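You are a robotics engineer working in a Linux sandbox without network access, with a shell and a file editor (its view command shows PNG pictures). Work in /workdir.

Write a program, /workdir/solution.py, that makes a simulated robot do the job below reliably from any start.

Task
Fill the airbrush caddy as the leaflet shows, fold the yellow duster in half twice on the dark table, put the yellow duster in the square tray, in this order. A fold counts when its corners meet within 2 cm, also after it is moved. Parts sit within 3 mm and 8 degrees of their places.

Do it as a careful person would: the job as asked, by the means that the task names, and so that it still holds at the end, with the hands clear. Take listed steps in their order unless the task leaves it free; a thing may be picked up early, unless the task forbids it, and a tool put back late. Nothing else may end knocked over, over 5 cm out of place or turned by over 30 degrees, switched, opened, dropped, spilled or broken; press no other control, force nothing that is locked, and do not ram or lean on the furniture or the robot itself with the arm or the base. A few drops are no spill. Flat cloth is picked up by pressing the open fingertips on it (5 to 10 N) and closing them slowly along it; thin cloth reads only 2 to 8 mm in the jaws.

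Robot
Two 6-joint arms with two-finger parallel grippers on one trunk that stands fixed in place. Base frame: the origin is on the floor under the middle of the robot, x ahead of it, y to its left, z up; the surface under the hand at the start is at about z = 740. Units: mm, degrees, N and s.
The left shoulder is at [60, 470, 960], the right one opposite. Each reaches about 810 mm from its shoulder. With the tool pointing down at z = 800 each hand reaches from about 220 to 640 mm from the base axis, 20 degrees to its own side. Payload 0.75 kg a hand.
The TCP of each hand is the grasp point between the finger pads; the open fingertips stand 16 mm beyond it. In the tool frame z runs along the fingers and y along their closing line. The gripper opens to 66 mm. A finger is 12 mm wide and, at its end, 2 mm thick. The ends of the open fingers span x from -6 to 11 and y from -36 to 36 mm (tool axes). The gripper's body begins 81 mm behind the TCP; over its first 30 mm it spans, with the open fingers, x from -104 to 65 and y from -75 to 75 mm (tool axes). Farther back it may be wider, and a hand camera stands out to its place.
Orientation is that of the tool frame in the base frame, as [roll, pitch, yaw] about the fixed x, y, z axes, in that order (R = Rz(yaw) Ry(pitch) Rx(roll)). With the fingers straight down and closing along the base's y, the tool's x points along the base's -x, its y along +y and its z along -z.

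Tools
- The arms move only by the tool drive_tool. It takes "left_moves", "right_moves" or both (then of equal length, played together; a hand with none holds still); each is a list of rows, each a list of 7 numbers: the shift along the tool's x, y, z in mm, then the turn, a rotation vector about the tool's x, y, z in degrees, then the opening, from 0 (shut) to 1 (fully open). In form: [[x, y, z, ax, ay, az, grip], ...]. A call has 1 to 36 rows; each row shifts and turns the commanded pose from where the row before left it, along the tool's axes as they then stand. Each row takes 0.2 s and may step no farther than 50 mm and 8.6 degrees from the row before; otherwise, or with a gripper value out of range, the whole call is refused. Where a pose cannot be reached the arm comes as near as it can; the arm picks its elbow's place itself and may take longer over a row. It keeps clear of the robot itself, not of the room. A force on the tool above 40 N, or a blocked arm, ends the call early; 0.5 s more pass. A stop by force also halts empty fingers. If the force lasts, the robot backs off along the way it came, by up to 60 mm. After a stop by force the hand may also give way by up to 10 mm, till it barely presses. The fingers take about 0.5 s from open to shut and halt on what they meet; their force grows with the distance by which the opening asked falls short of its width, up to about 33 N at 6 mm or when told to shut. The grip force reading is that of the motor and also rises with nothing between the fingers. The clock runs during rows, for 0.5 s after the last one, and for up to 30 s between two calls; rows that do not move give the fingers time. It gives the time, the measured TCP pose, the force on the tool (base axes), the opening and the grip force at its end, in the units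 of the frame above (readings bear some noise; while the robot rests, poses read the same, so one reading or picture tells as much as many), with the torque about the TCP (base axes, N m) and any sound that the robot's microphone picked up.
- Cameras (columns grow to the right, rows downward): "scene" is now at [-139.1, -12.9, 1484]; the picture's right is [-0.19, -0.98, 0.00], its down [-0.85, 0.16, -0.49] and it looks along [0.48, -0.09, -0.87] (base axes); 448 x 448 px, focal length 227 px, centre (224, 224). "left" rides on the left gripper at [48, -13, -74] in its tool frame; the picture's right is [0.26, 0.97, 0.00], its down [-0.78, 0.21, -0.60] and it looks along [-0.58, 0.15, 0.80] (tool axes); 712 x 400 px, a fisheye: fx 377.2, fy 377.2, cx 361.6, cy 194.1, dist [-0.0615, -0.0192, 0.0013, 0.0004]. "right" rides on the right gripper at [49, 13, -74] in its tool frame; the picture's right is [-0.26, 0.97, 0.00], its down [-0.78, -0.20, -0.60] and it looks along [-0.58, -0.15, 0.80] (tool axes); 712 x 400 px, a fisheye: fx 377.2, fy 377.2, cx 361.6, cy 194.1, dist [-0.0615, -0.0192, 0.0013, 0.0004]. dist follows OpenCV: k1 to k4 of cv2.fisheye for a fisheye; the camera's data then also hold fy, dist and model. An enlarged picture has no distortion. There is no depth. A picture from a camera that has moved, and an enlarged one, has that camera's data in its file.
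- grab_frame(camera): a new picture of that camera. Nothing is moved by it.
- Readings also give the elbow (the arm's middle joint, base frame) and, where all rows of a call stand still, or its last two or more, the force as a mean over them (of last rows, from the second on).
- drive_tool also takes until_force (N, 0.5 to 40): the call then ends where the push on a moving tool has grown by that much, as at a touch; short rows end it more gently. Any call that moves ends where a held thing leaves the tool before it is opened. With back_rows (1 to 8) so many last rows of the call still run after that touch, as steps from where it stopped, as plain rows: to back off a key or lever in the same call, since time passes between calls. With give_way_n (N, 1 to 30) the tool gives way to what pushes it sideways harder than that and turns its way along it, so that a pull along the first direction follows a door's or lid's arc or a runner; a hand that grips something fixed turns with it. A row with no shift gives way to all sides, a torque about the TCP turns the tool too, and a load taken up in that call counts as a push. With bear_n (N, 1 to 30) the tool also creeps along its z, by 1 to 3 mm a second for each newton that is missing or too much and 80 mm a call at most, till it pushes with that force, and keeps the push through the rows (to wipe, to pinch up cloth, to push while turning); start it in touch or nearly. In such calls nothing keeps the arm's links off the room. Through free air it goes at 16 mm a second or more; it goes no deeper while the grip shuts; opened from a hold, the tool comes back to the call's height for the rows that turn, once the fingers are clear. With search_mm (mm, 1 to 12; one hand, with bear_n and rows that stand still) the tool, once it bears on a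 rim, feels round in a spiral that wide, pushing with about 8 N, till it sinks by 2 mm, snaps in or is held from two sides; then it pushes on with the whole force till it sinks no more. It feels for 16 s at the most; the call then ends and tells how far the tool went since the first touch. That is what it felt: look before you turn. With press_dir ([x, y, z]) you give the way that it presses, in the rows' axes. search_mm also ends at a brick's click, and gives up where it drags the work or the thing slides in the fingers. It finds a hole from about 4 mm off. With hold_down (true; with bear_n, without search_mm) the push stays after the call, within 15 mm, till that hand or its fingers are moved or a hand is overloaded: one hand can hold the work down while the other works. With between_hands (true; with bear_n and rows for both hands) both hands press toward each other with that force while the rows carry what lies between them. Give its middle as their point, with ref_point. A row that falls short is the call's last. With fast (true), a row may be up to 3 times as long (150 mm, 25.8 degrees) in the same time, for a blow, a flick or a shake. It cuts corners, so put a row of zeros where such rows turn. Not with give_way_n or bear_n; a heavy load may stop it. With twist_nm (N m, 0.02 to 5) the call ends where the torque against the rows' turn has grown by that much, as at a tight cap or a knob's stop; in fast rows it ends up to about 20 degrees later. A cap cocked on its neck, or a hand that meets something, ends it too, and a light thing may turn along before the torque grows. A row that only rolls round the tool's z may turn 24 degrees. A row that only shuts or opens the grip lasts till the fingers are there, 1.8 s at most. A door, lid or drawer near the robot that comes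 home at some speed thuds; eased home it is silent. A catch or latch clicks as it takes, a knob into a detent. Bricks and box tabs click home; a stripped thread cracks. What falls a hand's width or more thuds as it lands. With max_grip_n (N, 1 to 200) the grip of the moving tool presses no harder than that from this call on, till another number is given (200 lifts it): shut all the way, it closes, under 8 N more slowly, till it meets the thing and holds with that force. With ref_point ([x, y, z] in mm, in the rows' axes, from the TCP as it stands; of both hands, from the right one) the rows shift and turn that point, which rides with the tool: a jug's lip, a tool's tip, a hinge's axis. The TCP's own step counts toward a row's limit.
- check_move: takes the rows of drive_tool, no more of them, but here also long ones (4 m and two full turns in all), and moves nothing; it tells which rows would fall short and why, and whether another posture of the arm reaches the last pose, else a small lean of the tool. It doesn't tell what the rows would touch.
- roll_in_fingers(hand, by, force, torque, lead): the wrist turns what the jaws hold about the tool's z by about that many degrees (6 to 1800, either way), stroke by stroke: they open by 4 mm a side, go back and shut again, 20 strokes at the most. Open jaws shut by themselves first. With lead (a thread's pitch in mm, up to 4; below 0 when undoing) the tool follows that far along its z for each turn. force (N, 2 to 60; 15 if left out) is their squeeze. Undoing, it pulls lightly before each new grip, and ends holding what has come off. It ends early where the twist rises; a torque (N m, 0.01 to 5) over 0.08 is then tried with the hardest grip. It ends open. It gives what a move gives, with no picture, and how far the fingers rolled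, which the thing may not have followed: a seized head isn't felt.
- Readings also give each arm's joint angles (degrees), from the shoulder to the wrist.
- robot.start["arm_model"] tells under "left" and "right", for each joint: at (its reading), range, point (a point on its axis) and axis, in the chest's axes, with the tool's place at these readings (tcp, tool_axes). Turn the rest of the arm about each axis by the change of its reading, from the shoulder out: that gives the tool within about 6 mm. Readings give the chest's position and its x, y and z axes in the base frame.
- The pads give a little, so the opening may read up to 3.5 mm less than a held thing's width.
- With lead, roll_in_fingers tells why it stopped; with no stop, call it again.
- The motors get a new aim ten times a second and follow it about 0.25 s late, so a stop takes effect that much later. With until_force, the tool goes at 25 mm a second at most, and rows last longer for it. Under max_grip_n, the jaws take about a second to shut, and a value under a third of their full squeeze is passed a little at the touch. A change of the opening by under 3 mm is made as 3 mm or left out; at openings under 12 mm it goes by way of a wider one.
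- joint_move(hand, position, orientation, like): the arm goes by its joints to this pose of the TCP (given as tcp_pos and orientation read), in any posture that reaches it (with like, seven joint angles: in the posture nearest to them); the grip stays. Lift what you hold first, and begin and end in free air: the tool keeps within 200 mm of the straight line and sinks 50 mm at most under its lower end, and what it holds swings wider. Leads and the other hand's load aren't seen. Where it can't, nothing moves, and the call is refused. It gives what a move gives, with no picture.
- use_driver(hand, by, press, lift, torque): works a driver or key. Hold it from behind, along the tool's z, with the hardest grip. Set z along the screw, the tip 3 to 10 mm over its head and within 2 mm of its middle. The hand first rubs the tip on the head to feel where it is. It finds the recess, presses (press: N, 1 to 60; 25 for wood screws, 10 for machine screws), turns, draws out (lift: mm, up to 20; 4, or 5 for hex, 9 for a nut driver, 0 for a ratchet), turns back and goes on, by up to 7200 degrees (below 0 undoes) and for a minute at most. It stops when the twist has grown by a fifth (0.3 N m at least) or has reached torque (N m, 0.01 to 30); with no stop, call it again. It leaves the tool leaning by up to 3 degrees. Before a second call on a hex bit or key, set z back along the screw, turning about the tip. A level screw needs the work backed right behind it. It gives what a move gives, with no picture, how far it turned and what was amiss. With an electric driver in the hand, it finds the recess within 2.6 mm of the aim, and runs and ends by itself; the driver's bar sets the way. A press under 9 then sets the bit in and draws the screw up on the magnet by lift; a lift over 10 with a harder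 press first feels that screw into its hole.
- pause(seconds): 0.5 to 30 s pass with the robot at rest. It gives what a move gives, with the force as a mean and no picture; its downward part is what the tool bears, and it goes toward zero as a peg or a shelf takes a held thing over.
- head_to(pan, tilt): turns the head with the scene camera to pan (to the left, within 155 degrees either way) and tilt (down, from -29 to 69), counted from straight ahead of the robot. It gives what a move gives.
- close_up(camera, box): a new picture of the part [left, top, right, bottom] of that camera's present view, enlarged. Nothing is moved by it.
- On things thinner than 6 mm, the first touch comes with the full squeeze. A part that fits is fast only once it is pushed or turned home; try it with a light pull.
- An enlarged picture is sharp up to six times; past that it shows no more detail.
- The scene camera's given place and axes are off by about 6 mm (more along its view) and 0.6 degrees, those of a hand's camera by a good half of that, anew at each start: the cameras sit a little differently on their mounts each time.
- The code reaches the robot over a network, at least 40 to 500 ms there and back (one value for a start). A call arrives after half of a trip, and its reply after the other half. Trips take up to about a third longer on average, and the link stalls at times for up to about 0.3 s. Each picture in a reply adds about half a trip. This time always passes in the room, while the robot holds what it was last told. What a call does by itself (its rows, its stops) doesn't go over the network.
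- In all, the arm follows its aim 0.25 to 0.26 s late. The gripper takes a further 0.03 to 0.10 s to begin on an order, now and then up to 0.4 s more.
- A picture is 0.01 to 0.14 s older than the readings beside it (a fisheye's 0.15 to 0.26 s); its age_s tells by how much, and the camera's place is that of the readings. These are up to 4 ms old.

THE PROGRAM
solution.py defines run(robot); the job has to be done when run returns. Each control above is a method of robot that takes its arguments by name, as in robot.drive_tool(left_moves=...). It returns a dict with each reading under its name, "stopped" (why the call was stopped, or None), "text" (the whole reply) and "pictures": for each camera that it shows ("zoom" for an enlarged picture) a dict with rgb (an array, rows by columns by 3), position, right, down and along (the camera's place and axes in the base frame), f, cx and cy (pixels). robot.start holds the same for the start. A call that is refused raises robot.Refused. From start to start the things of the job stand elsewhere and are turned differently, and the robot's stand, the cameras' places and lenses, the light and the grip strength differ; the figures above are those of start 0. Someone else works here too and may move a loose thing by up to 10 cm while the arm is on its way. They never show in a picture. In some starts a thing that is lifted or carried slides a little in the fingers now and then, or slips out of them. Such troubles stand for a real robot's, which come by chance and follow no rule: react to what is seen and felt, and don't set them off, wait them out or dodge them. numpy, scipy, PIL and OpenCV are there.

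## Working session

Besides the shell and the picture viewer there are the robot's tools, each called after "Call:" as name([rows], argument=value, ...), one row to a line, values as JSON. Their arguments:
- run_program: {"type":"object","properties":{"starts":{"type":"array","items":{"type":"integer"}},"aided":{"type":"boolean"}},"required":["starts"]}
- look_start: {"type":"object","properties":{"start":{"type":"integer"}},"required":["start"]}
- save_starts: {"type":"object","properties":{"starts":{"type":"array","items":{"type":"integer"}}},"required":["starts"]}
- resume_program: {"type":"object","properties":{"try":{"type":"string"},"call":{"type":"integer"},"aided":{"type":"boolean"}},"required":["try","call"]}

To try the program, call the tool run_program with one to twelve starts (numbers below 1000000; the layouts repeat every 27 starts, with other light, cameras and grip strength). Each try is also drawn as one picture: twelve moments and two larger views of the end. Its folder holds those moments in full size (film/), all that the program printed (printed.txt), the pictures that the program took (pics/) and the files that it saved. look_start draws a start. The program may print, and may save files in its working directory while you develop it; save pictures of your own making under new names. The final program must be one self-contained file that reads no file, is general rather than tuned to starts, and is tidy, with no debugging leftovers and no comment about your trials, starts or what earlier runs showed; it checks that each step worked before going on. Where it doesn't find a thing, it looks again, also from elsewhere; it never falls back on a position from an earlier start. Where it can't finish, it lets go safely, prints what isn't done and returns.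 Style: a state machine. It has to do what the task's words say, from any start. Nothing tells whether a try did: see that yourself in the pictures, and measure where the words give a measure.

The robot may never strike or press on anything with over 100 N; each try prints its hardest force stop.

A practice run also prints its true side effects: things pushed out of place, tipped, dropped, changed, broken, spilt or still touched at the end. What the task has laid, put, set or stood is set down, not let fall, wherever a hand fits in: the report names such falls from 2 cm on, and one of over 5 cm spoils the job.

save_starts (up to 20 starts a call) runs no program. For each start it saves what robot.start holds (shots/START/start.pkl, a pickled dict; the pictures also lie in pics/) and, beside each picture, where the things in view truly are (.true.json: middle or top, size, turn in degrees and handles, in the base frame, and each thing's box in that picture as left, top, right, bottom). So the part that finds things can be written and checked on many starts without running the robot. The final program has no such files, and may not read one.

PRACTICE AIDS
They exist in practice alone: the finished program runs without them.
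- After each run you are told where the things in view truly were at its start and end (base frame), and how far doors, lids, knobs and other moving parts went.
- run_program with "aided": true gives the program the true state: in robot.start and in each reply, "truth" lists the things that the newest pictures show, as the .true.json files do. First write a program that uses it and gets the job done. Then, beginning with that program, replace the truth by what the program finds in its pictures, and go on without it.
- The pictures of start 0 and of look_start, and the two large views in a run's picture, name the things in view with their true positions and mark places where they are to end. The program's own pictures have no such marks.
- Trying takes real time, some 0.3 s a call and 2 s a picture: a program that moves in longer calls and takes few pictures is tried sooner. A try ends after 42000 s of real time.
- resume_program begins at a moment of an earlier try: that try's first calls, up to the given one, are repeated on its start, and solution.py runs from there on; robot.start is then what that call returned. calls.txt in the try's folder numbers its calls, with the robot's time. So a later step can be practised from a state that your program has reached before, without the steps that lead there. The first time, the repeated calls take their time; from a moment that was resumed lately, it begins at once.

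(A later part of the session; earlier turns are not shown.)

View /workdir/dev/a.png

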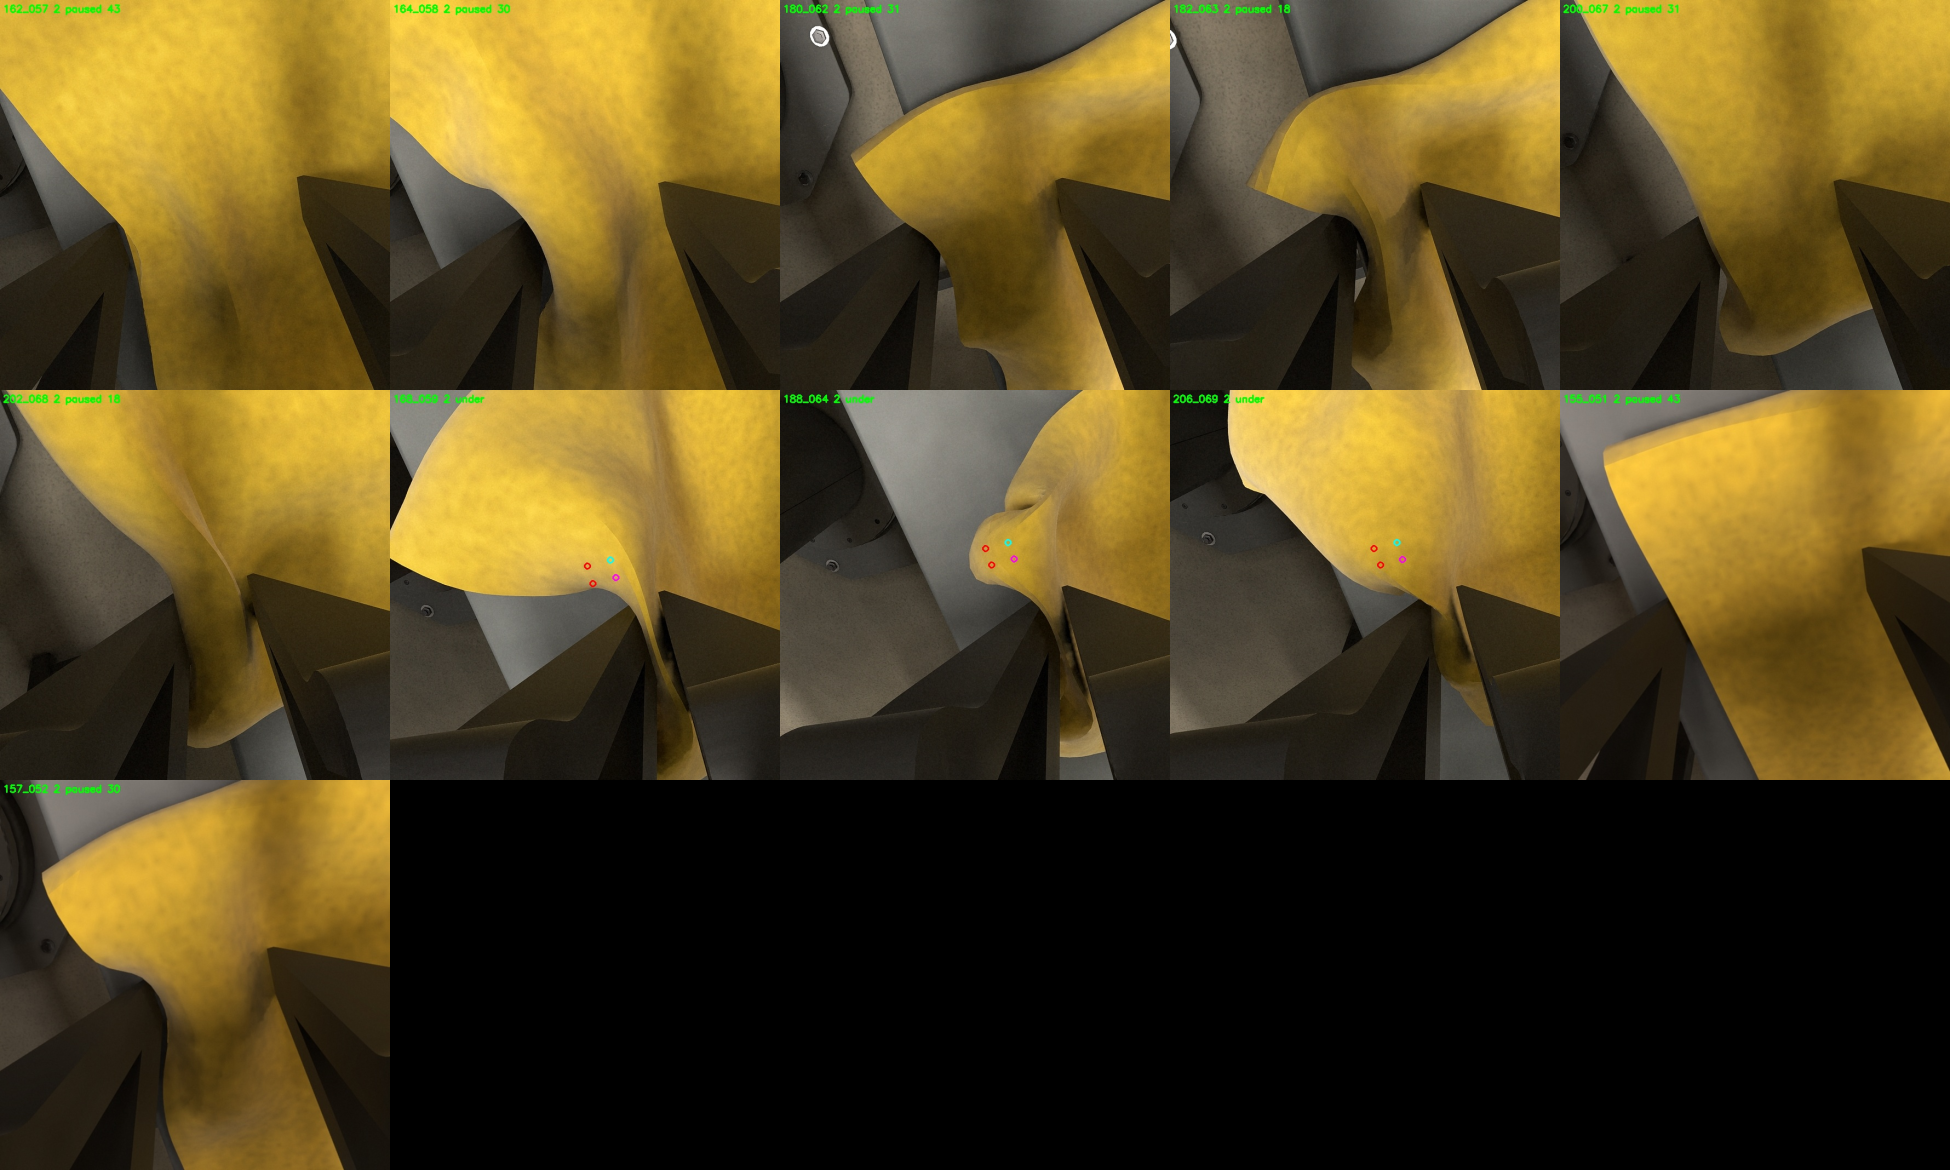

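```bash
cd /workdir; cat src/70_cloth.py; cat dev/drv/v.py; cat dev/drv/c11.py
```

```text
# ------------------------------------------------------ handling the duster

TIP = np.array([3.5, 0, Fingers.TIP])       # the middle of the fingertips
P = dict(x=422, cameras=(1, -1), force=(0, 3, 4, 0, 3), share=(0, 1, 1, 0, 1), gap=(0, 5, 5, 0, 5), shift=0.5, tries=3, tab=(0, 26, 27, 0, 35), hang=(0, 238, 243, 0, 0), rise=((0, 0), (1.2, 0), (2, 2), (0, 0), (6, 0)), most=14, opening=(0, 35, 44, 0, 44), inset=44, lead=(0, 16, 20, 0, 0), beyond=(0, 0, -4, 0, 0), stretch=4, drop=(0, 20, 16, 0, 0), rows=3, room=36, tow=42, lean=-4, wipe=120, aside=5, stow=1)  # dev
def judged(under): return under  # dev
def probe(*a): pass  # dev
record, seen, _job, _stage = probe, probe, [0], ['']  # dev


def tips_at(rotation, point):
    """Tool poses that have the fingertips at a point, for a rotation or a stack of them."""
    T = np.tile(np.eye(4), rotation.shape[:-2] + (1, 1))
    T[..., :3, :3], T[..., :3, 3] = rotation, point - rotation @ TIP
    return T


def tips(arm):
    return carry(arm.T, TIP)


def at_height(points, height):
    """Points moved to a height over the table."""
    return points * (1, 1, 0) + Z * (TABLE_Z + height)


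class Pinch:
    """One or two hands that hold an edge of the duster. Their fingers close along `ahead`, the way that the
    edge faces; `sides` tells for each hand whether it is to the left (1) or to the right (-1) of that, and
    `cameras` whether the cameras are on the outer (1) or the inner side (-1) of the hands.
    Points are rows, one for each hand."""
    LEANS = np.arange(-48, 49, 4.0)

    def __init__(self, world, sides, ahead, leans, layers, inset=0, cameras=(1,)):
        self.world, self.arms, self.sides, self.ahead = world, list(sides), np.array(list(sides.values())), ahead
        self.attitudes, self.leans, self.layers, self.inset, self.cameras = None, np.array(leans, float), layers, inset, cameras
        self.opening, self.rise, self.gap = P['opening'][layers], P['rise'][layers], P['gap'][layers]
        self.force, self.share, self.most = P['force'][layers], P['share'][layers], P['most']
        self.tab = P['tab'][layers]      # how far the edge falls ahead of the fingers when they open
        self.onward = Z * 35        # how much farther the hands have to be able to go from a stance

    @property
    def tilt(self):
        return np.arctan2(self.rise[0], self.opening) / RAD

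    @property
    def across(self):
        return np.cross(Z, self.ahead)

    @property
    def outward(self):
        return np.outer(self.sides, self.across)

    @property
    def poses(self):
        return np.array([arm.T for arm in self.arms])

    @property
    def points(self):
        return np.array([tips(arm) for arm in self.arms])

    def stance(self, points, tilt, play):
        """Tool poses with the fingertips at the points: in reach, clear of each other and near to the last ones.
        They may lean sideways, and differ by about `play` from the wished tilt, which puts the wrist ahead."""
        attitudes = np.array(list(itertools.product(self.LEANS, self.LEANS if play else [tilt])))
        rotations = turn(Z * bearing(self.ahead)) @ hinge(Y, attitudes[:, 1]) @ hinge(X, attitudes[:, 0])
        ranked = []
        for index, (arm, point) in enumerate(zip(self.arms, points)):
            poses = tips_at(rotations @ pointing(-90 * self.sides[index] * self.cameras[index]), point)
            cost = (((attitudes - (self.leans[index], tilt)) / (6 * len(self.arms), play or 1)) ** 2).sum(1)
            cost += posture_cost(arm, poses) + posture_cost(arm, shifted(poses, self.onward))
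            if self.attitudes is not None:
                cost += (((attitudes - self.attitudes[index]) / 20) ** 2).sum(1)
            order, cloud = np.argsort(cost)[:min(150, np.isfinite(cost).sum())], hand_cloud(arm, max(arm.opening, 10))
            if len(order):
                gap = self.world.clearance(shifted(poses[order], Z * 6), cloud, off_walls=8)
                cost[order] += np.maximum(8 - gap, 0) ** 2 / 8
                order = order[gap > 2.5]
            ranked.append([(cost[k], attitudes[k], poses[k], carry(poses[k], cloud)) for k in order])
        for choice in sorted(itertools.product(*ranked), key=lambda choice: sum(option[0] for option in choice))[:3000]:
            _, attitudes, poses, clouds = zip(*choice)
            if len(clouds) == 1 or cKDTree(clouds[0]).query(clouds[1], distance_upper_bound=22)[0].min() > 22:
                self.attitudes = np.array(attitudes)
                return np.array(poses)
        raise Trouble('the hands do not reach the duster')

    def through(self, stances, pace=0.4, opening=None, free=True):
        """Take the hands through stances, without a halt between them."""
        tip = pose(position=TIP)
        ways = np.array([self.poses, *stances]).swapaxes(0, 1) @ tip
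        twists = np.array([list(map(twist_between, way, way[1:])) for way in ways])
        marks = np.r_[0, np.cumsum(np.maximum(norm(twists[..., :3]) / 45, norm(twists[..., 3:]) / 8).max(0) + 0.01)]
        shares = np.interp(eased(int(2 + 1.5 * marks[-1] / pace)) * marks[-1], marks, np.arange(len(marks)))
        legs = np.minimum(shares.astype(int), len(stances) - 1)
        drive({arm: arm.route(np.array([twisted(way[leg], twist[leg] * (share - leg)) for leg, share in zip(legs, shares)]) @ inverse(tip))
               for arm, way, twist in zip(self.arms, ways, twists)}, opening, free)
        note('through', self.attitudes.ravel(), *[np.r_[tips(arm) - way[-1, :3, 3], arm.opening] for arm, way in zip(self.arms, ways)])  # dev

    def way_to(self, start, end, turned=0, play=20):
        """Stances from one set of points to another, whose line and the fingers turn by an angle on the way."""
        count = int(max(norm(end - start).max() / 45, abs(turned) / 12)) + 1
        stances, spokes = [], start - start.mean(0)
        rest = end - start.mean(0) - spokes @ turn(Z * turned).T
        for share in np.arange(1, count + 1) / count:
            self.ahead = turn(Z * turned / count) @ self.ahead
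            stances.append(self.stance(start.mean(0) + spokes @ turn(Z * turned * share).T + rest * share, 0, play))
        return stances

    def go(self, *waypoints, turned=0, play=20, pace=0.4):
        """Take the fingertips through sets of points; on the last leg they turn by an angle."""
        stops = [self.points, *waypoints]
        self.through([stance for start, end in zip(stops, waypoints)
                      for stance in self.way_to(start, end, turned * (end is waypoints[-1]), play)], pace)
        self.check_hold()

    def settle(self, points, within=2):
        settle(dict(zip(self.arms, points)), TIP, within, 2, 1)

    def check_hold(self):
        if min(arm.opening for arm in self.arms) < 0.4:
            raise Trouble('the duster is not in the fingers')

    def standing(self, T, point, opening, finger=1):
        """A tool pose, shifted so that the fingertip ahead (1) or behind (-1) stands with its inner edge at a point."""
        side = finger * np.sign(T[:3, 1] @ self.ahead)
        T = tips_at(T[:3, :3], point - T[:3, 1] * side * opening / 2)
        sole = carry(T, [(x, side * (opening / 2 + y), Fingers.TIP) for x in (-2, 9) for y in (0, 2)])
        return shifted(T, Z * (point[2] - sole[:, 2].min()))

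    def footing(self, edges):
        """Tool poses with the open fingers astride points of the edge, the one ahead just outside of it."""
        middles = at_height(edges + self.ahead * (self.gap - self.opening / 2), 2 + self.opening / 2 * np.sin(self.tilt * RAD))
        return np.array([self.standing(T, at_height(edge + self.ahead * self.gap, 0), self.opening)
                         for T, edge in zip(self.stance(middles, self.tilt, 0), edges)])

    def edge_in(self, view, edge, outward, within):
        """Where a view shows the edge, on the line along `ahead` through a point that is near to it."""
        offsets = cloth_rim(view, edge, within + 10) - edge
        beyond = (offsets @ self.ahead)[abs(offsets @ outward) < 9].max(initial=-99)
        if abs(beyond) > within:
            raise Trouble("the duster's edge is not where it was seen")
        return edge + self.ahead * beyond

    def edge_seen(self, arm, edge, outward):
        """Where exactly to take the edge, as the hand camera sees it."""
        edge = at_height(edge, self.layers)
        view = arm.look(frame_at(edge + outward * self.inset / 2, 35 + self.inset / 2))
        before = edge  # dev
        with suppress(Trouble):
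            if self.inset:
                corner = cloth_corner(view, edge + outward * self.inset, self.ahead + outward, 22)
                edge = edge + outward * ((corner - edge) @ outward - self.inset)
        edge = self.edge_in(view, edge, outward, 30)
        mark(view, 'edge', [before, edge, edge + outward * self.inset]); note('edge', arm.name, edge - before)  # dev
        return edge

    def take(self, points):
        """Pinch the edge at points, or just inside of them where they are corners, and lift it a little."""
        edges = points - self.outward * self.inset
        footing = self.footing(edges)
        for arm, T in zip(self.arms, shifted(footing, -footing[:, :3, 2] * 40)):
            travel(self.world, arm, T, arm.WIDEST)
        edges = np.array([self.edge_seen(*each) for each in zip(self.arms, edges, self.outward)])
        over = shifted(self.footing(edges), Z * (8 + self.layers))
        self.through([shifted(over, Z)], 0.3, self.opening)
        for arm, T in zip(self.arms, over):
            arm.settle(T, TIP, tries=0)
        self.settle((over @ np.r_[TIP, 1])[:, :3], 1.2)
        self.leans, self.span = self.attitudes[:, 0], norm(edges[0] - edges[-1])
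        record(_job[0], f'{_stage[0]} before', dict(edges=edges, set=dict(force=self.force, share=self.share, rise=self.rise, opening=self.opening, most=self.most, lean=self.leans[0], inset=self.inset)))  # dev
        self.scoop(at_height(edges + self.ahead * self.gap, 2 * (self.gap < 0)))
        self.through([shifted(self.poses, Z * 20)], 0.15, 0, False)
        self.onward = Z * 5
        self.check_hold()
        return edges

    def left_behind(self, head, edge):
        """Whether some of the cloth still lies where the edge has been taken from."""
        view = head.glance(frame_at(edge - self.ahead * 30, 90))
        offsets = cloth_rim(view, edge, 120) - edge
        inward = -(offsets @ self.ahead)[abs(offsets @ self.outward[0] - 25) < 22].max(initial=-120)
        mark(view, 'under', [edge, edge - self.ahead * inward]); note('under', inward); record(_job[0], '2 taken', dict(under=inward))  # dev
        return judged(inward < 55)

    def pressing(self, arm, poses):
        return arm.route(np.array(poses)) + arm.spring(-Z * self.force, poses[-1])

    def scoop(self, starts):
        """Press the fingertips down and close them slowly; the one ahead goes the whole way and raises the edge."""
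        widths = np.r_[np.linspace(self.opening, 0, int(self.opening / 3.3) + 1), 0, 0]
        tilts = np.clip(np.arctan2(np.interp(widths, (12, self.opening), self.rise[::-1]), np.maximum(widths, 1)) / RAD, self.tilt, max(self.most, self.tilt)) - self.tilt
        poses = {}
        for arm, start in zip(self.arms, starts):
            # The hand tilts as it shuts, so that both fingertips stay down, as far as the wrist does not come straight.
            for most in np.linspace(tilts[-1], 0, 6):
                poses[arm] = [self.standing(pose(turn(self.across * min(tilt, most))) @ arm.T, start - self.ahead * self.share * (self.opening - max(width, 3)), width)
                              for width, tilt in zip(widths, tilts)]
                if arm.calibration.joints(np.array(poses[arm]))[:, 4].min() > 15:
                    break
            note('tilts', self.tilt, most, arm.calibration.joints(np.array(poses[arm]))[[0, -1]].round().ravel())  # dev
        row = 0
        for _ in range(3):
            drive({arm: np.vstack([arm.route(straight(arm.T, poses[arm][row], count=3)), self.pressing(arm, poses[arm][row:row + 1])])
                   for arm in self.arms}, free=False, max_grip_n=200)
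            note('press', *[np.r_[tips(arm) - carry(poses[arm][row], TIP), arm.read('wrist_force')] for arm in self.arms])  # dev
            if not drive({arm: self.pressing(arm, poses[arm][row + 1:]) for arm in self.arms}, widths[row + 1:], False, True):
                break
            row = min(np.argmax(widths < min(arm.opening for arm in self.arms) + 1), len(widths) - 2)
        note('closed', *[np.r_[tips(arm) - carry(poses[arm][-1], TIP), arm.read('wrist_force'), arm.opening, arm.read('grasp_force')] for arm in self.arms])  # dev

    def over(self, corners, short, height):
        """Where the fingertips are when the held corners are a little short of others, with the edge just taut."""
        points = at_height(corners - self.outward * self.inset - self.ahead * (self.tab + short) + (X * P['shift'] if self.layers == 1 else self.outward * P['aside']), height)
        return points.mean(0) + unit(points - points.mean(0)) * (self.span + P['stretch']) / 2

    def corners_seen(self, corners, within, view=None):
        """The corners that lie ahead, as far as a view or the hand cameras show them near to where they were thought to be.
        A camera on the outer side of its hand sees the edge only."""
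        corners = at_height(corners, 2 * self.layers - 1)
        for index, (arm, outward, camera) in enumerate(zip(self.arms, self.outward, self.cameras)):
            inward = -outward * self.inset * (view is None and camera > 0)
            seen = view or arm.look(frame_at(corners[index] + inward, max(within, 35)))
            before = corners[index].copy()  # dev
            with suppress(Trouble):
                if inward.any():
                    corners[index] = self.edge_in(seen, corners[index] + inward, outward, within) - inward
                else:
                    corners[index] = cloth_corner(seen, corners[index], self.ahead + outward, within + 3)
            mark(seen, 'corner', [before + inward, corners[index] + inward]); note('corner', arm.name, corners[index], corners[index] - before)  # dev
        return corners

    def lay_on(self, corners, radius, view=None):
        """Bring the held corners down on the ones that lie ahead, let go and smooth them.
        The layers do not slide on each other: where the corners end is decided as the fold closes."""
        thickness, lead = 4 * self.layers, P['lead'][self.layers]
        corners = self.corners_seen(corners, 50, view)
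        self.go(self.over(corners, radius - self.tab, radius - self.tab + 2), self.over(corners, 90 - lead, thickness + 85), play=12, pace=0.3)
        corners = self.corners_seen(corners, 14)
        if self.layers == 1:
            self.ahead = unit(np.cross(self.sides @ corners, Z))
        self.onward = self.ahead * 24 + Z * 10
        for height in (66, 40):
            goals = self.over(corners, height - lead, thickness + height)
            self.go(goals, play=8, pace=0.12)
            if height > 50:
                self.settle(goals)
        goals = self.over(corners, 0.4 * (P['drop'][self.layers] - 9) - P['beyond'][self.layers], thickness + P['drop'][self.layers])
        self.go(goals + Z * 3 - self.ahead * 2, play=8, pace=0.15)
        self.settle(goals)
        probe('laid', self.arms, dict(corners=corners, goals=goals, attitudes=self.attitudes))  # dev
        self.let_go()
        self.leave()

    def let_go(self):
        """Open the finger ahead, so that the edge falls that way."""
        widths = np.linspace(0, 44, P['rows'] + 1)[1:]
        along = Z * abs(self.poses[:, 2:3, 1]) + self.ahead * 0.6
        ways = [np.array([shifted(T, way * (width - 4) / 2) for width in widths]) for T, way in zip(self.poses, along)]
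        drive({arm: arm.route(way) for arm, way in zip(self.arms, ways)}, widths, False)
        self.onward = Z * 5
        self.through([shifted(self.poses, Z * 18)], 0.2)

    def lay_half(self, edge, length, drag):
        """Trail the hanging edge for some way to its place, and lay half of the cloth down behind that."""
        spokes, hang = self.outward * self.span / 2, P['hang'][self.layers]
        way = [(drag - 20, hang), (drag - 60, hang - 22), (-57, hang - 32), (-length / 2 - 8, hang - length / 2 + 6)]
        self.go(*[at_height(edge + self.ahead * ahead + spokes, height) for ahead, height in way], pace=0.3)
        probe('half down', (), dict(edge=edge))  # dev

    def leave(self):
        up = self.points + Z * 30
        aside = up + Z * 30 + [Y * 70 * arm.side for arm in self.arms]
        self.through(self.way_to(self.points, up, play=8) + self.way_to(up, aside, play=8))


def fold_once(world, head, left, right):
    """Take the duster up by its near edge, turn it, lay half of it down and the other half on that."""
    near_right, far_right, far_left, near_left = world.duster.corners
    span = (near_right + near_left - far_right - far_left) / 2
    length, width = norm(span), norm(near_left - near_right)
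    x = max(world.table_edge + 12 + width / 2, P['x'])
    edge = np.array([x, np.clip(-160, world.tray.middle[1] + 105 + P['room'], world.board_edge - 8 - length / 2), 0])
    pinch = Pinch(world, {left: -1, right: 1}, unit(span), (20, 4), 1, P['inset'], P['cameras'])
    pinch.take(np.array([near_left, near_right]))

    spokes = np.outer((-1, 1), X) * pinch.span / 2
    start, turned = pinch.points, wrap(-90 - bearing(pinch.ahead))
    high = at_height(edge - Y * 15, length)
    pinch.go(at_height(start, 110), high - X * 40 + Y * 60 + spokes @ turn(-Z * turned).T, high + spokes, turned=turned)
    probe('turned')  # dev
    pinch.lay_half(edge, length, 15)
    pinch.lay_on(edge + pinch.outward * width / 2, length / 2, head.glance(frame_at(at_height(edge, 0), 170)))


def fold_again(world, head, right):
    """Take the halved duster up by the middle of its near end, lay half of it down and the other half on that."""
    near_right, far_right, far_left, near_left = world.duster.corners
    span = (near_right + near_left - far_right - far_left) / 2
    length, width = norm(span), norm(near_left - near_right)
    pinch = Pinch(world, {right: 1}, unit(span), (P['lean'],), 2, width / 2, (-1,))
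    corner = near_right[None]
    for _ in range(P['tries']):
        edge, = pinch.take(corner)
        pinch.go(at_height(edge - pinch.ahead * 76, 60)[None], play=8, pace=0.25)
        if not pinch.left_behind(head, edge):
            break
        pinch.go(at_height(edge - pinch.ahead * pinch.tab, 18)[None], play=8, pace=0.25)
        corner = edge + pinch.outward * pinch.inset
        pinch.let_go()
    else:
        pinch.leave()
        P['stow'] = 0; _job[0].failures['fold_again'] = 9  # dev
        raise Trouble('only one layer is in the fingers')
    before = np.array([[world.table_edge - 42, edge[1], 0]])
    hang = P['hang'][2]
    pinch.go(at_height(pinch.points, 130), at_height(before, length + 15), pace=0.35)
    probe('risen')  # dev
    edge = before[0] - pinch.ahead * (max(world.table_edge + 35, 335) - before[0, 0])
    pinch.go(at_height(before, P['wipe']), at_height(edge - pinch.ahead * (hang + 48 - P['wipe']), P['wipe'])[None], pace=0.3)
    probe('towed')  # dev
    pinch.go(at_height(edge - pinch.ahead * (length / 2 + 8), hang - length / 2 + 6)[None], pace=0.3)
    probe('half down')  # dev
    pinch.lay_on(edge + pinch.outward * width / 2, length / 2, head.glance(frame_at(at_height(edge, 0), 120)))


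def stow(world, right):
    """Take the folded duster by a fold and draw it into the tray."""
    tray, (near_right, far_right, far_left, near_left) = world.tray, world.duster.corners
    span = (far_right + far_left - near_right - near_left) / 2
    pinch = Pinch(world, {right: -1}, unit(span), (0,), 4)
    pinch.take(world.duster.edge_near((near_right + near_left + far_right + far_left) / 4, pinch.ahead)[None])
    turned = (bearing(tray.T[:3, 0]) - bearing(span) + 45) % 90 - 135
    spoke, middle = pinch.ahead * (norm(span) / 2 - pinch.tab + 4), world.duster.middle
    for share in (1, 2, 3):
        pinch.go(at_height(middle + turn(Z * turned * share / 3) @ (spoke + unit(spoke) * (12 + 10 * share)), P['tow'] - 18 + 6 * share)[None], turned=turned / 3, pace=0.25)
    probe('swung')  # dev
    goal = at_height(tray.middle + pinch.ahead * norm(spoke), Tray.FLOOR + 16)[None]
    pinch.go(at_height(goal - pinch.ahead * 40, P['tow']), pace=0.3)
    probe('over tray')  # dev
    pinch.go(goal, play=12, pace=0.25)
    probe('laid', pinch.arms)  # dev
    pinch.let_go()
    pinch.leave()

def variant(n):
    g = n // 27
    return dict(wipe=[100, 150, 125][g % 3], shift=[0.5, -4][g // 3 % 2], opening=[44, 38][g // 6 % 2], tab=[27, 22][g // 6 % 2])
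def limit(n): return 58 if 3000 <= n < 4000 else 0
def judged(left):
    t = truth_things(_last[0]).get('yellow duster')
    if not t: return left
    c = np.array(t['own_corners']); c = c[np.argsort(c[:, 0])[:2]]; note('JUDGED', left, c[:, 2])
    return c[:, 2].min() < 746

def mark(view, tag, points):
    im = view.rgb.copy()
    for k, (u, v) in enumerate(view.project(np.array(points))): cv2.circle(im, (int(np.clip(u, -99, 9999)), int(np.clip(v, -99, 9999))), 5, [(0, 255, 255), (255, 0, 255), (255, 0, 0), (255, 0, 0)][k], 2)
    dump(im, f'{_stage[0]} {tag}')
def probe(tag, arms=(), extra=None, size=85):
    job = _job[0]; tag = f'{_stage[0]} {tag}'
    if not arms: dump(job.head.glance(frame_at(at_height(np.mean([tips(a) for a in job.arms if not a.parked] or [job.world.duster.middle], 0), 60), 170)).rgb, tag)
    for arm in arms: dump(arm.look(frame_at(at_height(tips(arm), 5), size)).rgb, tag)
    record(job, tag, extra)
def record(job, tag, extra=None):
    tell(_last[0], tag); d = truth_things(_last[0]).get('yellow duster')
    with open('et.pkl', 'ab') as f: pickle.dump(dict(tag=tag, c=d and np.array(d['own_corners']) + getattr(job, 'offset', 0), top=d and d.get('top_z'), tips=np.array([tips(a) for a in job.arms]), T=[a.T for a in job.arms], jaws=[a.opening for a in job.arms], P=dict(P), extra=extra), f)
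def seen(job, view):
    d = job.world.duster; tag = {0: 'flat', 1: 'half', 2: 'quarter', None: 'rumpled'}[d.folds]
    if norm(d.middle - job.world.tray.middle) < 80: tag = 'stowed'
    t = truth_things(_last[0]).get('yellow duster')
    if d.folds == 0 and t: job.offset = (d.corners.mean(0) - np.mean(t['own_corners'], 0)) * (1, 1, 0)
    pickle.dump(dict(rgb=view.rgb, f=view.f, centre=view.centre, T=view.T, balance=view.balance), open(f"{tag}_{_state['calls']}.pkl", 'wb'))
    note('cloth', tag, d.corners[:, :2].ravel(), d.size, d.area, d.whole, 'tray', job.world.tray.middle); record(job, tag); wall(tag)
    dump(job.head.glance(frame_at(d.middle, 150)).rgb, tag); _stage[0] = str((d.folds or 0) + 1)
def two(key, value, k=2):
    v = list(P[key]); v[k] = value; P[key] = tuple(v)
def on_duster(job):
    d = job.world and job.world.duster
    if not d: return []
    hull = cv2.convexHull(np.float32(d.outline[:, :2]))
    return [n for n, p in job.world.parts.items() if cv2.pointPolygonTest(hull, tuple(map(float, p.middle[:2])), True) > -38]
_t0 = time.time(); _n = [0, 0]
Job.review0 = Job.review
Job.review = lambda self: self.review0() if _n[1] else self.see_duster
def _waiting(self):
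    late = time.time() - _t0 > _n[1] * 60
    return [n for n in self.PARTS if n not in self.placed and self.failures[n] < 4 and (not late or n in on_duster(self) or any(a.held and a.held.name == n for a in self.arms))]
Job.waiting = property(_waiting)
def run(robot):
    wall('start'); n = int(os.getcwd().split('start')[-1].split('_')[0]) if 'start' in os.getcwd() else 0
    resumed = robot.start['time_s'] > 5
    for k, v in variant(n).items(): two(k, v) if isinstance(P.get(k), tuple) and np.ndim(v) < np.ndim(P[k]) else P.update({k: v})
    _n[:] = n, limit(n)
    if 3000 <= n < 4000: Job.see_duster = lambda self: self.finish
    if not P['stow']: Job.stow = lambda self: self.finish
    note('P', str(variant(n)))
    if resumed:
        import glob
        t = robot.start['time_s']; best = None
        for d in sorted(glob.glob(f'/workdir/runs/0*_start{n}')):
            if d == os.getcwd() or not os.path.exists(d + '/notes.txt'): continue
            for m in re.finditer(r'\[(\d+) (\d+)s\] STATE (\w+)', open(d + '/notes.txt').read()):
                if abs(int(m[2]) - t) < 6 and best is None and m[3] != 'see_duster': best = (f'{d}/jobs/{m[1]}.pkl', m[3])
        note('RESUME', str(best), t); job = _job[0] = load_job(robot, best[0]); _last[0] = robot.start; _stage[0] = str(job.world.duster.folds + 1)
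        record(job, ['flat', 'half', 'quarter'][job.world.duster.folds]); quiet(lambda: job.run(getattr(job, best[1])))
    else:
        job = _job[0] = Job(robot); quiet(lambda: job.run(job.survey))
    wall('end')
```

```bash
cd /workdir; cat src/80_job.py; wc src/*.py; cat dev/build.py
```

```text
# ----------------------------------------------------------------- the job

class Job:
    """The state machine. Each state is a method that gives the next state."""
    PARTS = ['airbrush', *KIT]
    WORK_AREA = [np.array([500, y, BOARD_Z]) for y in (130, -250, 480)]

    def __init__(self, robot):
        self.link = Link(robot)
        self.head, self.arms = Head(self.link), [Arm(self.link, name) for name in ('left', 'right')]
        self.world = self.planner = self.view = None
        self.placed, self.failures, self.undone = [], Counter(), []

    def run(self, state):
        while state is not None:
            save_job(self, state.__name__)  # dev
            try:
                state = state()
            except Trouble as trouble:
                note('TROUBLE', state.__name__, trouble)  # dev
                state = self.after(trouble, state)
        if self.undone:
            print('Not done:', '; '.join(dict.fromkeys(self.undone)))

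    @property
    def waiting(self):
        """The parts that still have to go in, in the leaflet's order."""
        return [name for name in self.PARTS if name not in self.placed and self.failures[name] < 7]

    def after(self, trouble, state):
        """Count a failure and choose the state that recovers from it."""
        if state == self.fill and self.waiting:
            self.failures[self.waiting[0]] += 1
            return self.free_hands
        self.failures[state.__name__] += 1
        if self.failures[state.__name__] < 5:
            return self.free_hands if self.waiting else self.free_duster
        self.undone.append(str(trouble))
        return None if state == self.finish else self.finish

    def alone(self, arm):
        """Get one arm ready to work, with the other out of its way."""
        for other in self.arms:
            if other is not arm:
                park(self.world, other)
        if not arm.calibrated:
            calibrate(self.world, arm)
            if arm.side < 0 and self.world.duster is not None:
                calibrate_over_duster(self.world, arm)
        return arm

    def look_over(self, target):
        """A view of the scene camera with both hands out of it."""
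        for arm in self.arms:
            park(self.world, arm)
        view = self.head.survey(target)
        balance(view, self.head.tones)
        return view

    def locate_caddy(self):
        for target in self.WORK_AREA:
            view = self.look_over(target)
            try:
                if self.world is not None and self.head.confirms(view, self.world):
                    return view
                caddy = self.head.level(view, find_caddy(view))
            except Trouble:
                continue
            if self.world is None:
                self.world = World(caddy)
                self.planner = Planner(self.world, self.arms)
            self.world.set_caddy(caddy)
            for name in self.placed:
                self.world.parts[name] = self.world.parts[name].at(self.world.place(name))
            reference = board_tones(view, self.world)
            self.head.tones = view.balance = self.head.tones if reference is None else reference
            return view
        raise Trouble('the caddy is not found')

    def survey(self):
        """Find the caddy, the duster and every part that is not yet in its place."""
        view = self.locate_caddy()
        world = self.world
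        try:
            world.duster = Cloth(view)
        except Trouble:
            world.duster = None
        loose = [name for name in self.PARTS if name not in self.placed]
        world.parts = {name: world.parts[name] for name in self.placed}
        for name in loose:
            part = Thing(name, shape_of(name), world.place(name))
            if self.failures[name] and merit_of(view, part, world.others() + [world.caddy]) > 0.85:
                world.parts[name] = part
        world.parts.update(Finder(view, world).find([name for name in loose if name not in world.parts]))
        return self.seek if self.missing() else self.fill

    def missing(self):
        """The parts that are not found, or only faintly after a faint match has proved wrong."""
        parts, misled = self.world.parts, [name for name, _ in self.world.disproved]
        return [name for name in self.waiting if name not in parts or (name in misled and parts[name].merit < 0.85)]

    def seek(self):
        """Look for missing parts to both sides, then from above with a hand camera."""
        world, missing = self.world, self.missing()
        spots = carry(world.caddy.T, [(x, y, 0) for y in (0, -190, 190, -380) for x in (-190, -20)])
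        for index, target in enumerate(self.WORK_AREA[1:] + list(spots)):
            if index < 2:
                view = self.look_over(target)
            else:
                arm = self.alone(self.arms[int(target[1] < -100)])
                hover(world, arm, target, 300)
                view = arm.look(frame_at(target, 130))
            for name, part in Finder(view, world).find(missing).items():
                if name not in world.parts or part.merit > world.parts[name].merit:
                    world.parts[name] = part
            missing = [name for name in missing if name not in world.parts or world.parts[name].merit < 0.8]
            if not missing:
                break
        return self.fill

    def fill(self):
        """Take the next part one move nearer to its place."""
        if not self.waiting:
            return self.review
        name, world = self.waiting[0], self.world
        if name not in world.parts:
            raise Trouble(f'the {name} is not found')
        if not world.parts[name].plain or self.failures[name] >= 2:
            examine(world, self.alone(self.arms[int(world.parts[name].middle[1] < -120)]), name)
        move = self.planner.next_move(world.parts[name], self.failures[name])
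        note('PLAN', name, move.arm.name, move.final, move.cost, move.width, move.pick[:3, 2], move.goal[:3, 3], move.arm.calibration.joints(move.pick), move.arm.calibration.joints(move.place))  # dev
        self.alone(move.arm)
        Handler(world, move).run()
        self.failures[name] += 0.5
        return self.recheck

    def tick_off(self, name):
        self.world.parts[name] = Thing(name, shape_of(name), self.world.place(name))
        self.placed.append(name)

    def recheck(self):
        """Tick the next part off if it was last seen in its place, or near it and a closer look shows it there."""
        for name in self.waiting[:1]:
            part = self.world.parts.get(name)
            note('RESULT', name, part and np.array(self.world.error(part)), part and part.plain)  # dev
            if part is not None and self.world.error(part)[0] < 6:
                if (part.plain and self.world.fits(part)) or is_seated(self.world, self.alone(self.arms[0]), name):
                    self.tick_off(name)
        return self.fill

    def free_hands(self):
        """Put down what a hand still holds and draw it back."""
        for arm in self.arms:
            if arm.held is not None and arm.opening > 5:
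                name = arm.held.name
                arm.move(clear_above(self.world, arm, arm.T, load_cloud(arm), least=5), pace=0.3, free=False)
                Handler(self.world, self.planner.rid(arm, self.failures[name] < 2.5 and not self.failures['free_hands'])).put()
            arm.held = None
            if not arm.parked and self.world is not None:
                withdraw(self.world, arm)
        self.failures['free_hands'] = 0
        if self.world is not None:
            self.recheck()
        return self.survey

    def review(self):
        """See that every part is still in its place, and give those that were left out a second round."""
        view, world = self.locate_caddy(), self.world
        self.failures['review'] += 1
        if self.failures['review'] > 2:
            return self.see_duster
        for name in list(self.placed):
            merit = merit_of(view, world.parts[name], world.others(name) + [world.caddy])
            note('review', name, merit, np.array(world.parts[name].why))  # dev
            if merit < 0.72 and not is_seated(world, self.alone(self.arms[0]), name):
                self.placed.remove(name)
        for name in set(self.PARTS) - set(self.placed):
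            self.failures[name] = min(self.failures[name], 3)
        return self.survey if self.waiting else self.see_duster

    def see_duster(self):
        """Find the duster and the tray, and tell by its outline what is to be done with it next."""
        world = self.world
        for shift in ((-130, -414, 0), (-130, -250, 0), (-100, -600, 0)):
            view = self.look_over(at_height(world.caddy.T[:3, 3] + shift, 0))
            try:
                world.duster = duster = Cloth(view)
                if world.tray is None or norm(duster.middle - world.tray.middle) > 90:
                    world.tray = find_tray(view)
            except Trouble:
                continue
            seen(self, view)  # dev
            if duster.whole:
                break
        else:
            raise Trouble('the duster and the tray are not seen')
        if norm(duster.middle - world.tray.middle) < 45:
            return self.finish
        return {0: self.fold_once, 1: self.fold_again, 2: self.stow}.get(duster.folds, self.spread)

    def fold_once(self):
        for arm in self.arms[::-1]:
            if not arm.knows_duster:
                calibrate_over_duster(self.world, self.alone(arm))
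        fold_once(self.world, self.head, *self.arms)
        return self.see_duster

    def fold_again(self):
        fold_again(self.world, self.head, self.arms[1])
        return self.see_duster

    def stow(self):
        self.failures['stow'] += 1
        stow(self.world, self.arms[1])
        return self.see_duster if self.failures['stow'] < 5 else self.finish

    def spread(self):
        self.undone.append('the duster is rumpled')
        return self.finish

    def free_duster(self):
        """Lower the duster where a hand still holds it, let go and draw back."""
        for arm in self.arms:
            if not arm.parked:
                if 0.4 < arm.opening < 15 and tips(arm)[2] > TABLE_Z + 30:
                    arm.move(shifted(arm.T, Z * (TABLE_Z + 26 - tips(arm)[2])), pace=0.3, free=False)
        for arm in self.arms:
            if not arm.parked:
                arm.set_opening(44)
                withdraw(self.world, arm)
        return self.see_duster

    def finish(self):
        self.undone += [f'the {name} is not in the caddy' for name in self.PARTS if name not in self.placed]
        for arm in self.arms:
            if arm.held is None:
                park(self.world, arm)
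        return None


def run(robot):
    job = Job(robot)
    job.run(job.survey)
   117    391   2813 src/10_geometry.py
   300   1742  13462 src/20_shapes.py
   340   2227  17447 src/30_vision.py
   370   2451  20079 src/35_scene.py
   386   2298  19465 src/40_arm.py
   322   2331  18205 src/50_plan.py
   294   1824  15612 src/60_parts.py
   344   2576  20678 src/70_cloth.py
   245   1092  10873 src/80_job.py
  2718  16932 138634 total
import glob,sys,re
src=''.join(open(f).read() for f in sorted(glob.glob('/workdir/src/*.py')))
if len(sys.argv)>1:
    src+=open('/workdir/dev/hooks.py').read()+''.join(open(f'/workdir/dev/drv/{a}.py').read() for a in sys.argv[1:])
else:
    src=''.join(l for l in src.splitlines(True) if not l.rstrip().endswith('# dev'))
compile(src,'solution.py','exec'); open('/workdir/solution.py','w').write(src); print(len(src.splitlines()),'lines')
```

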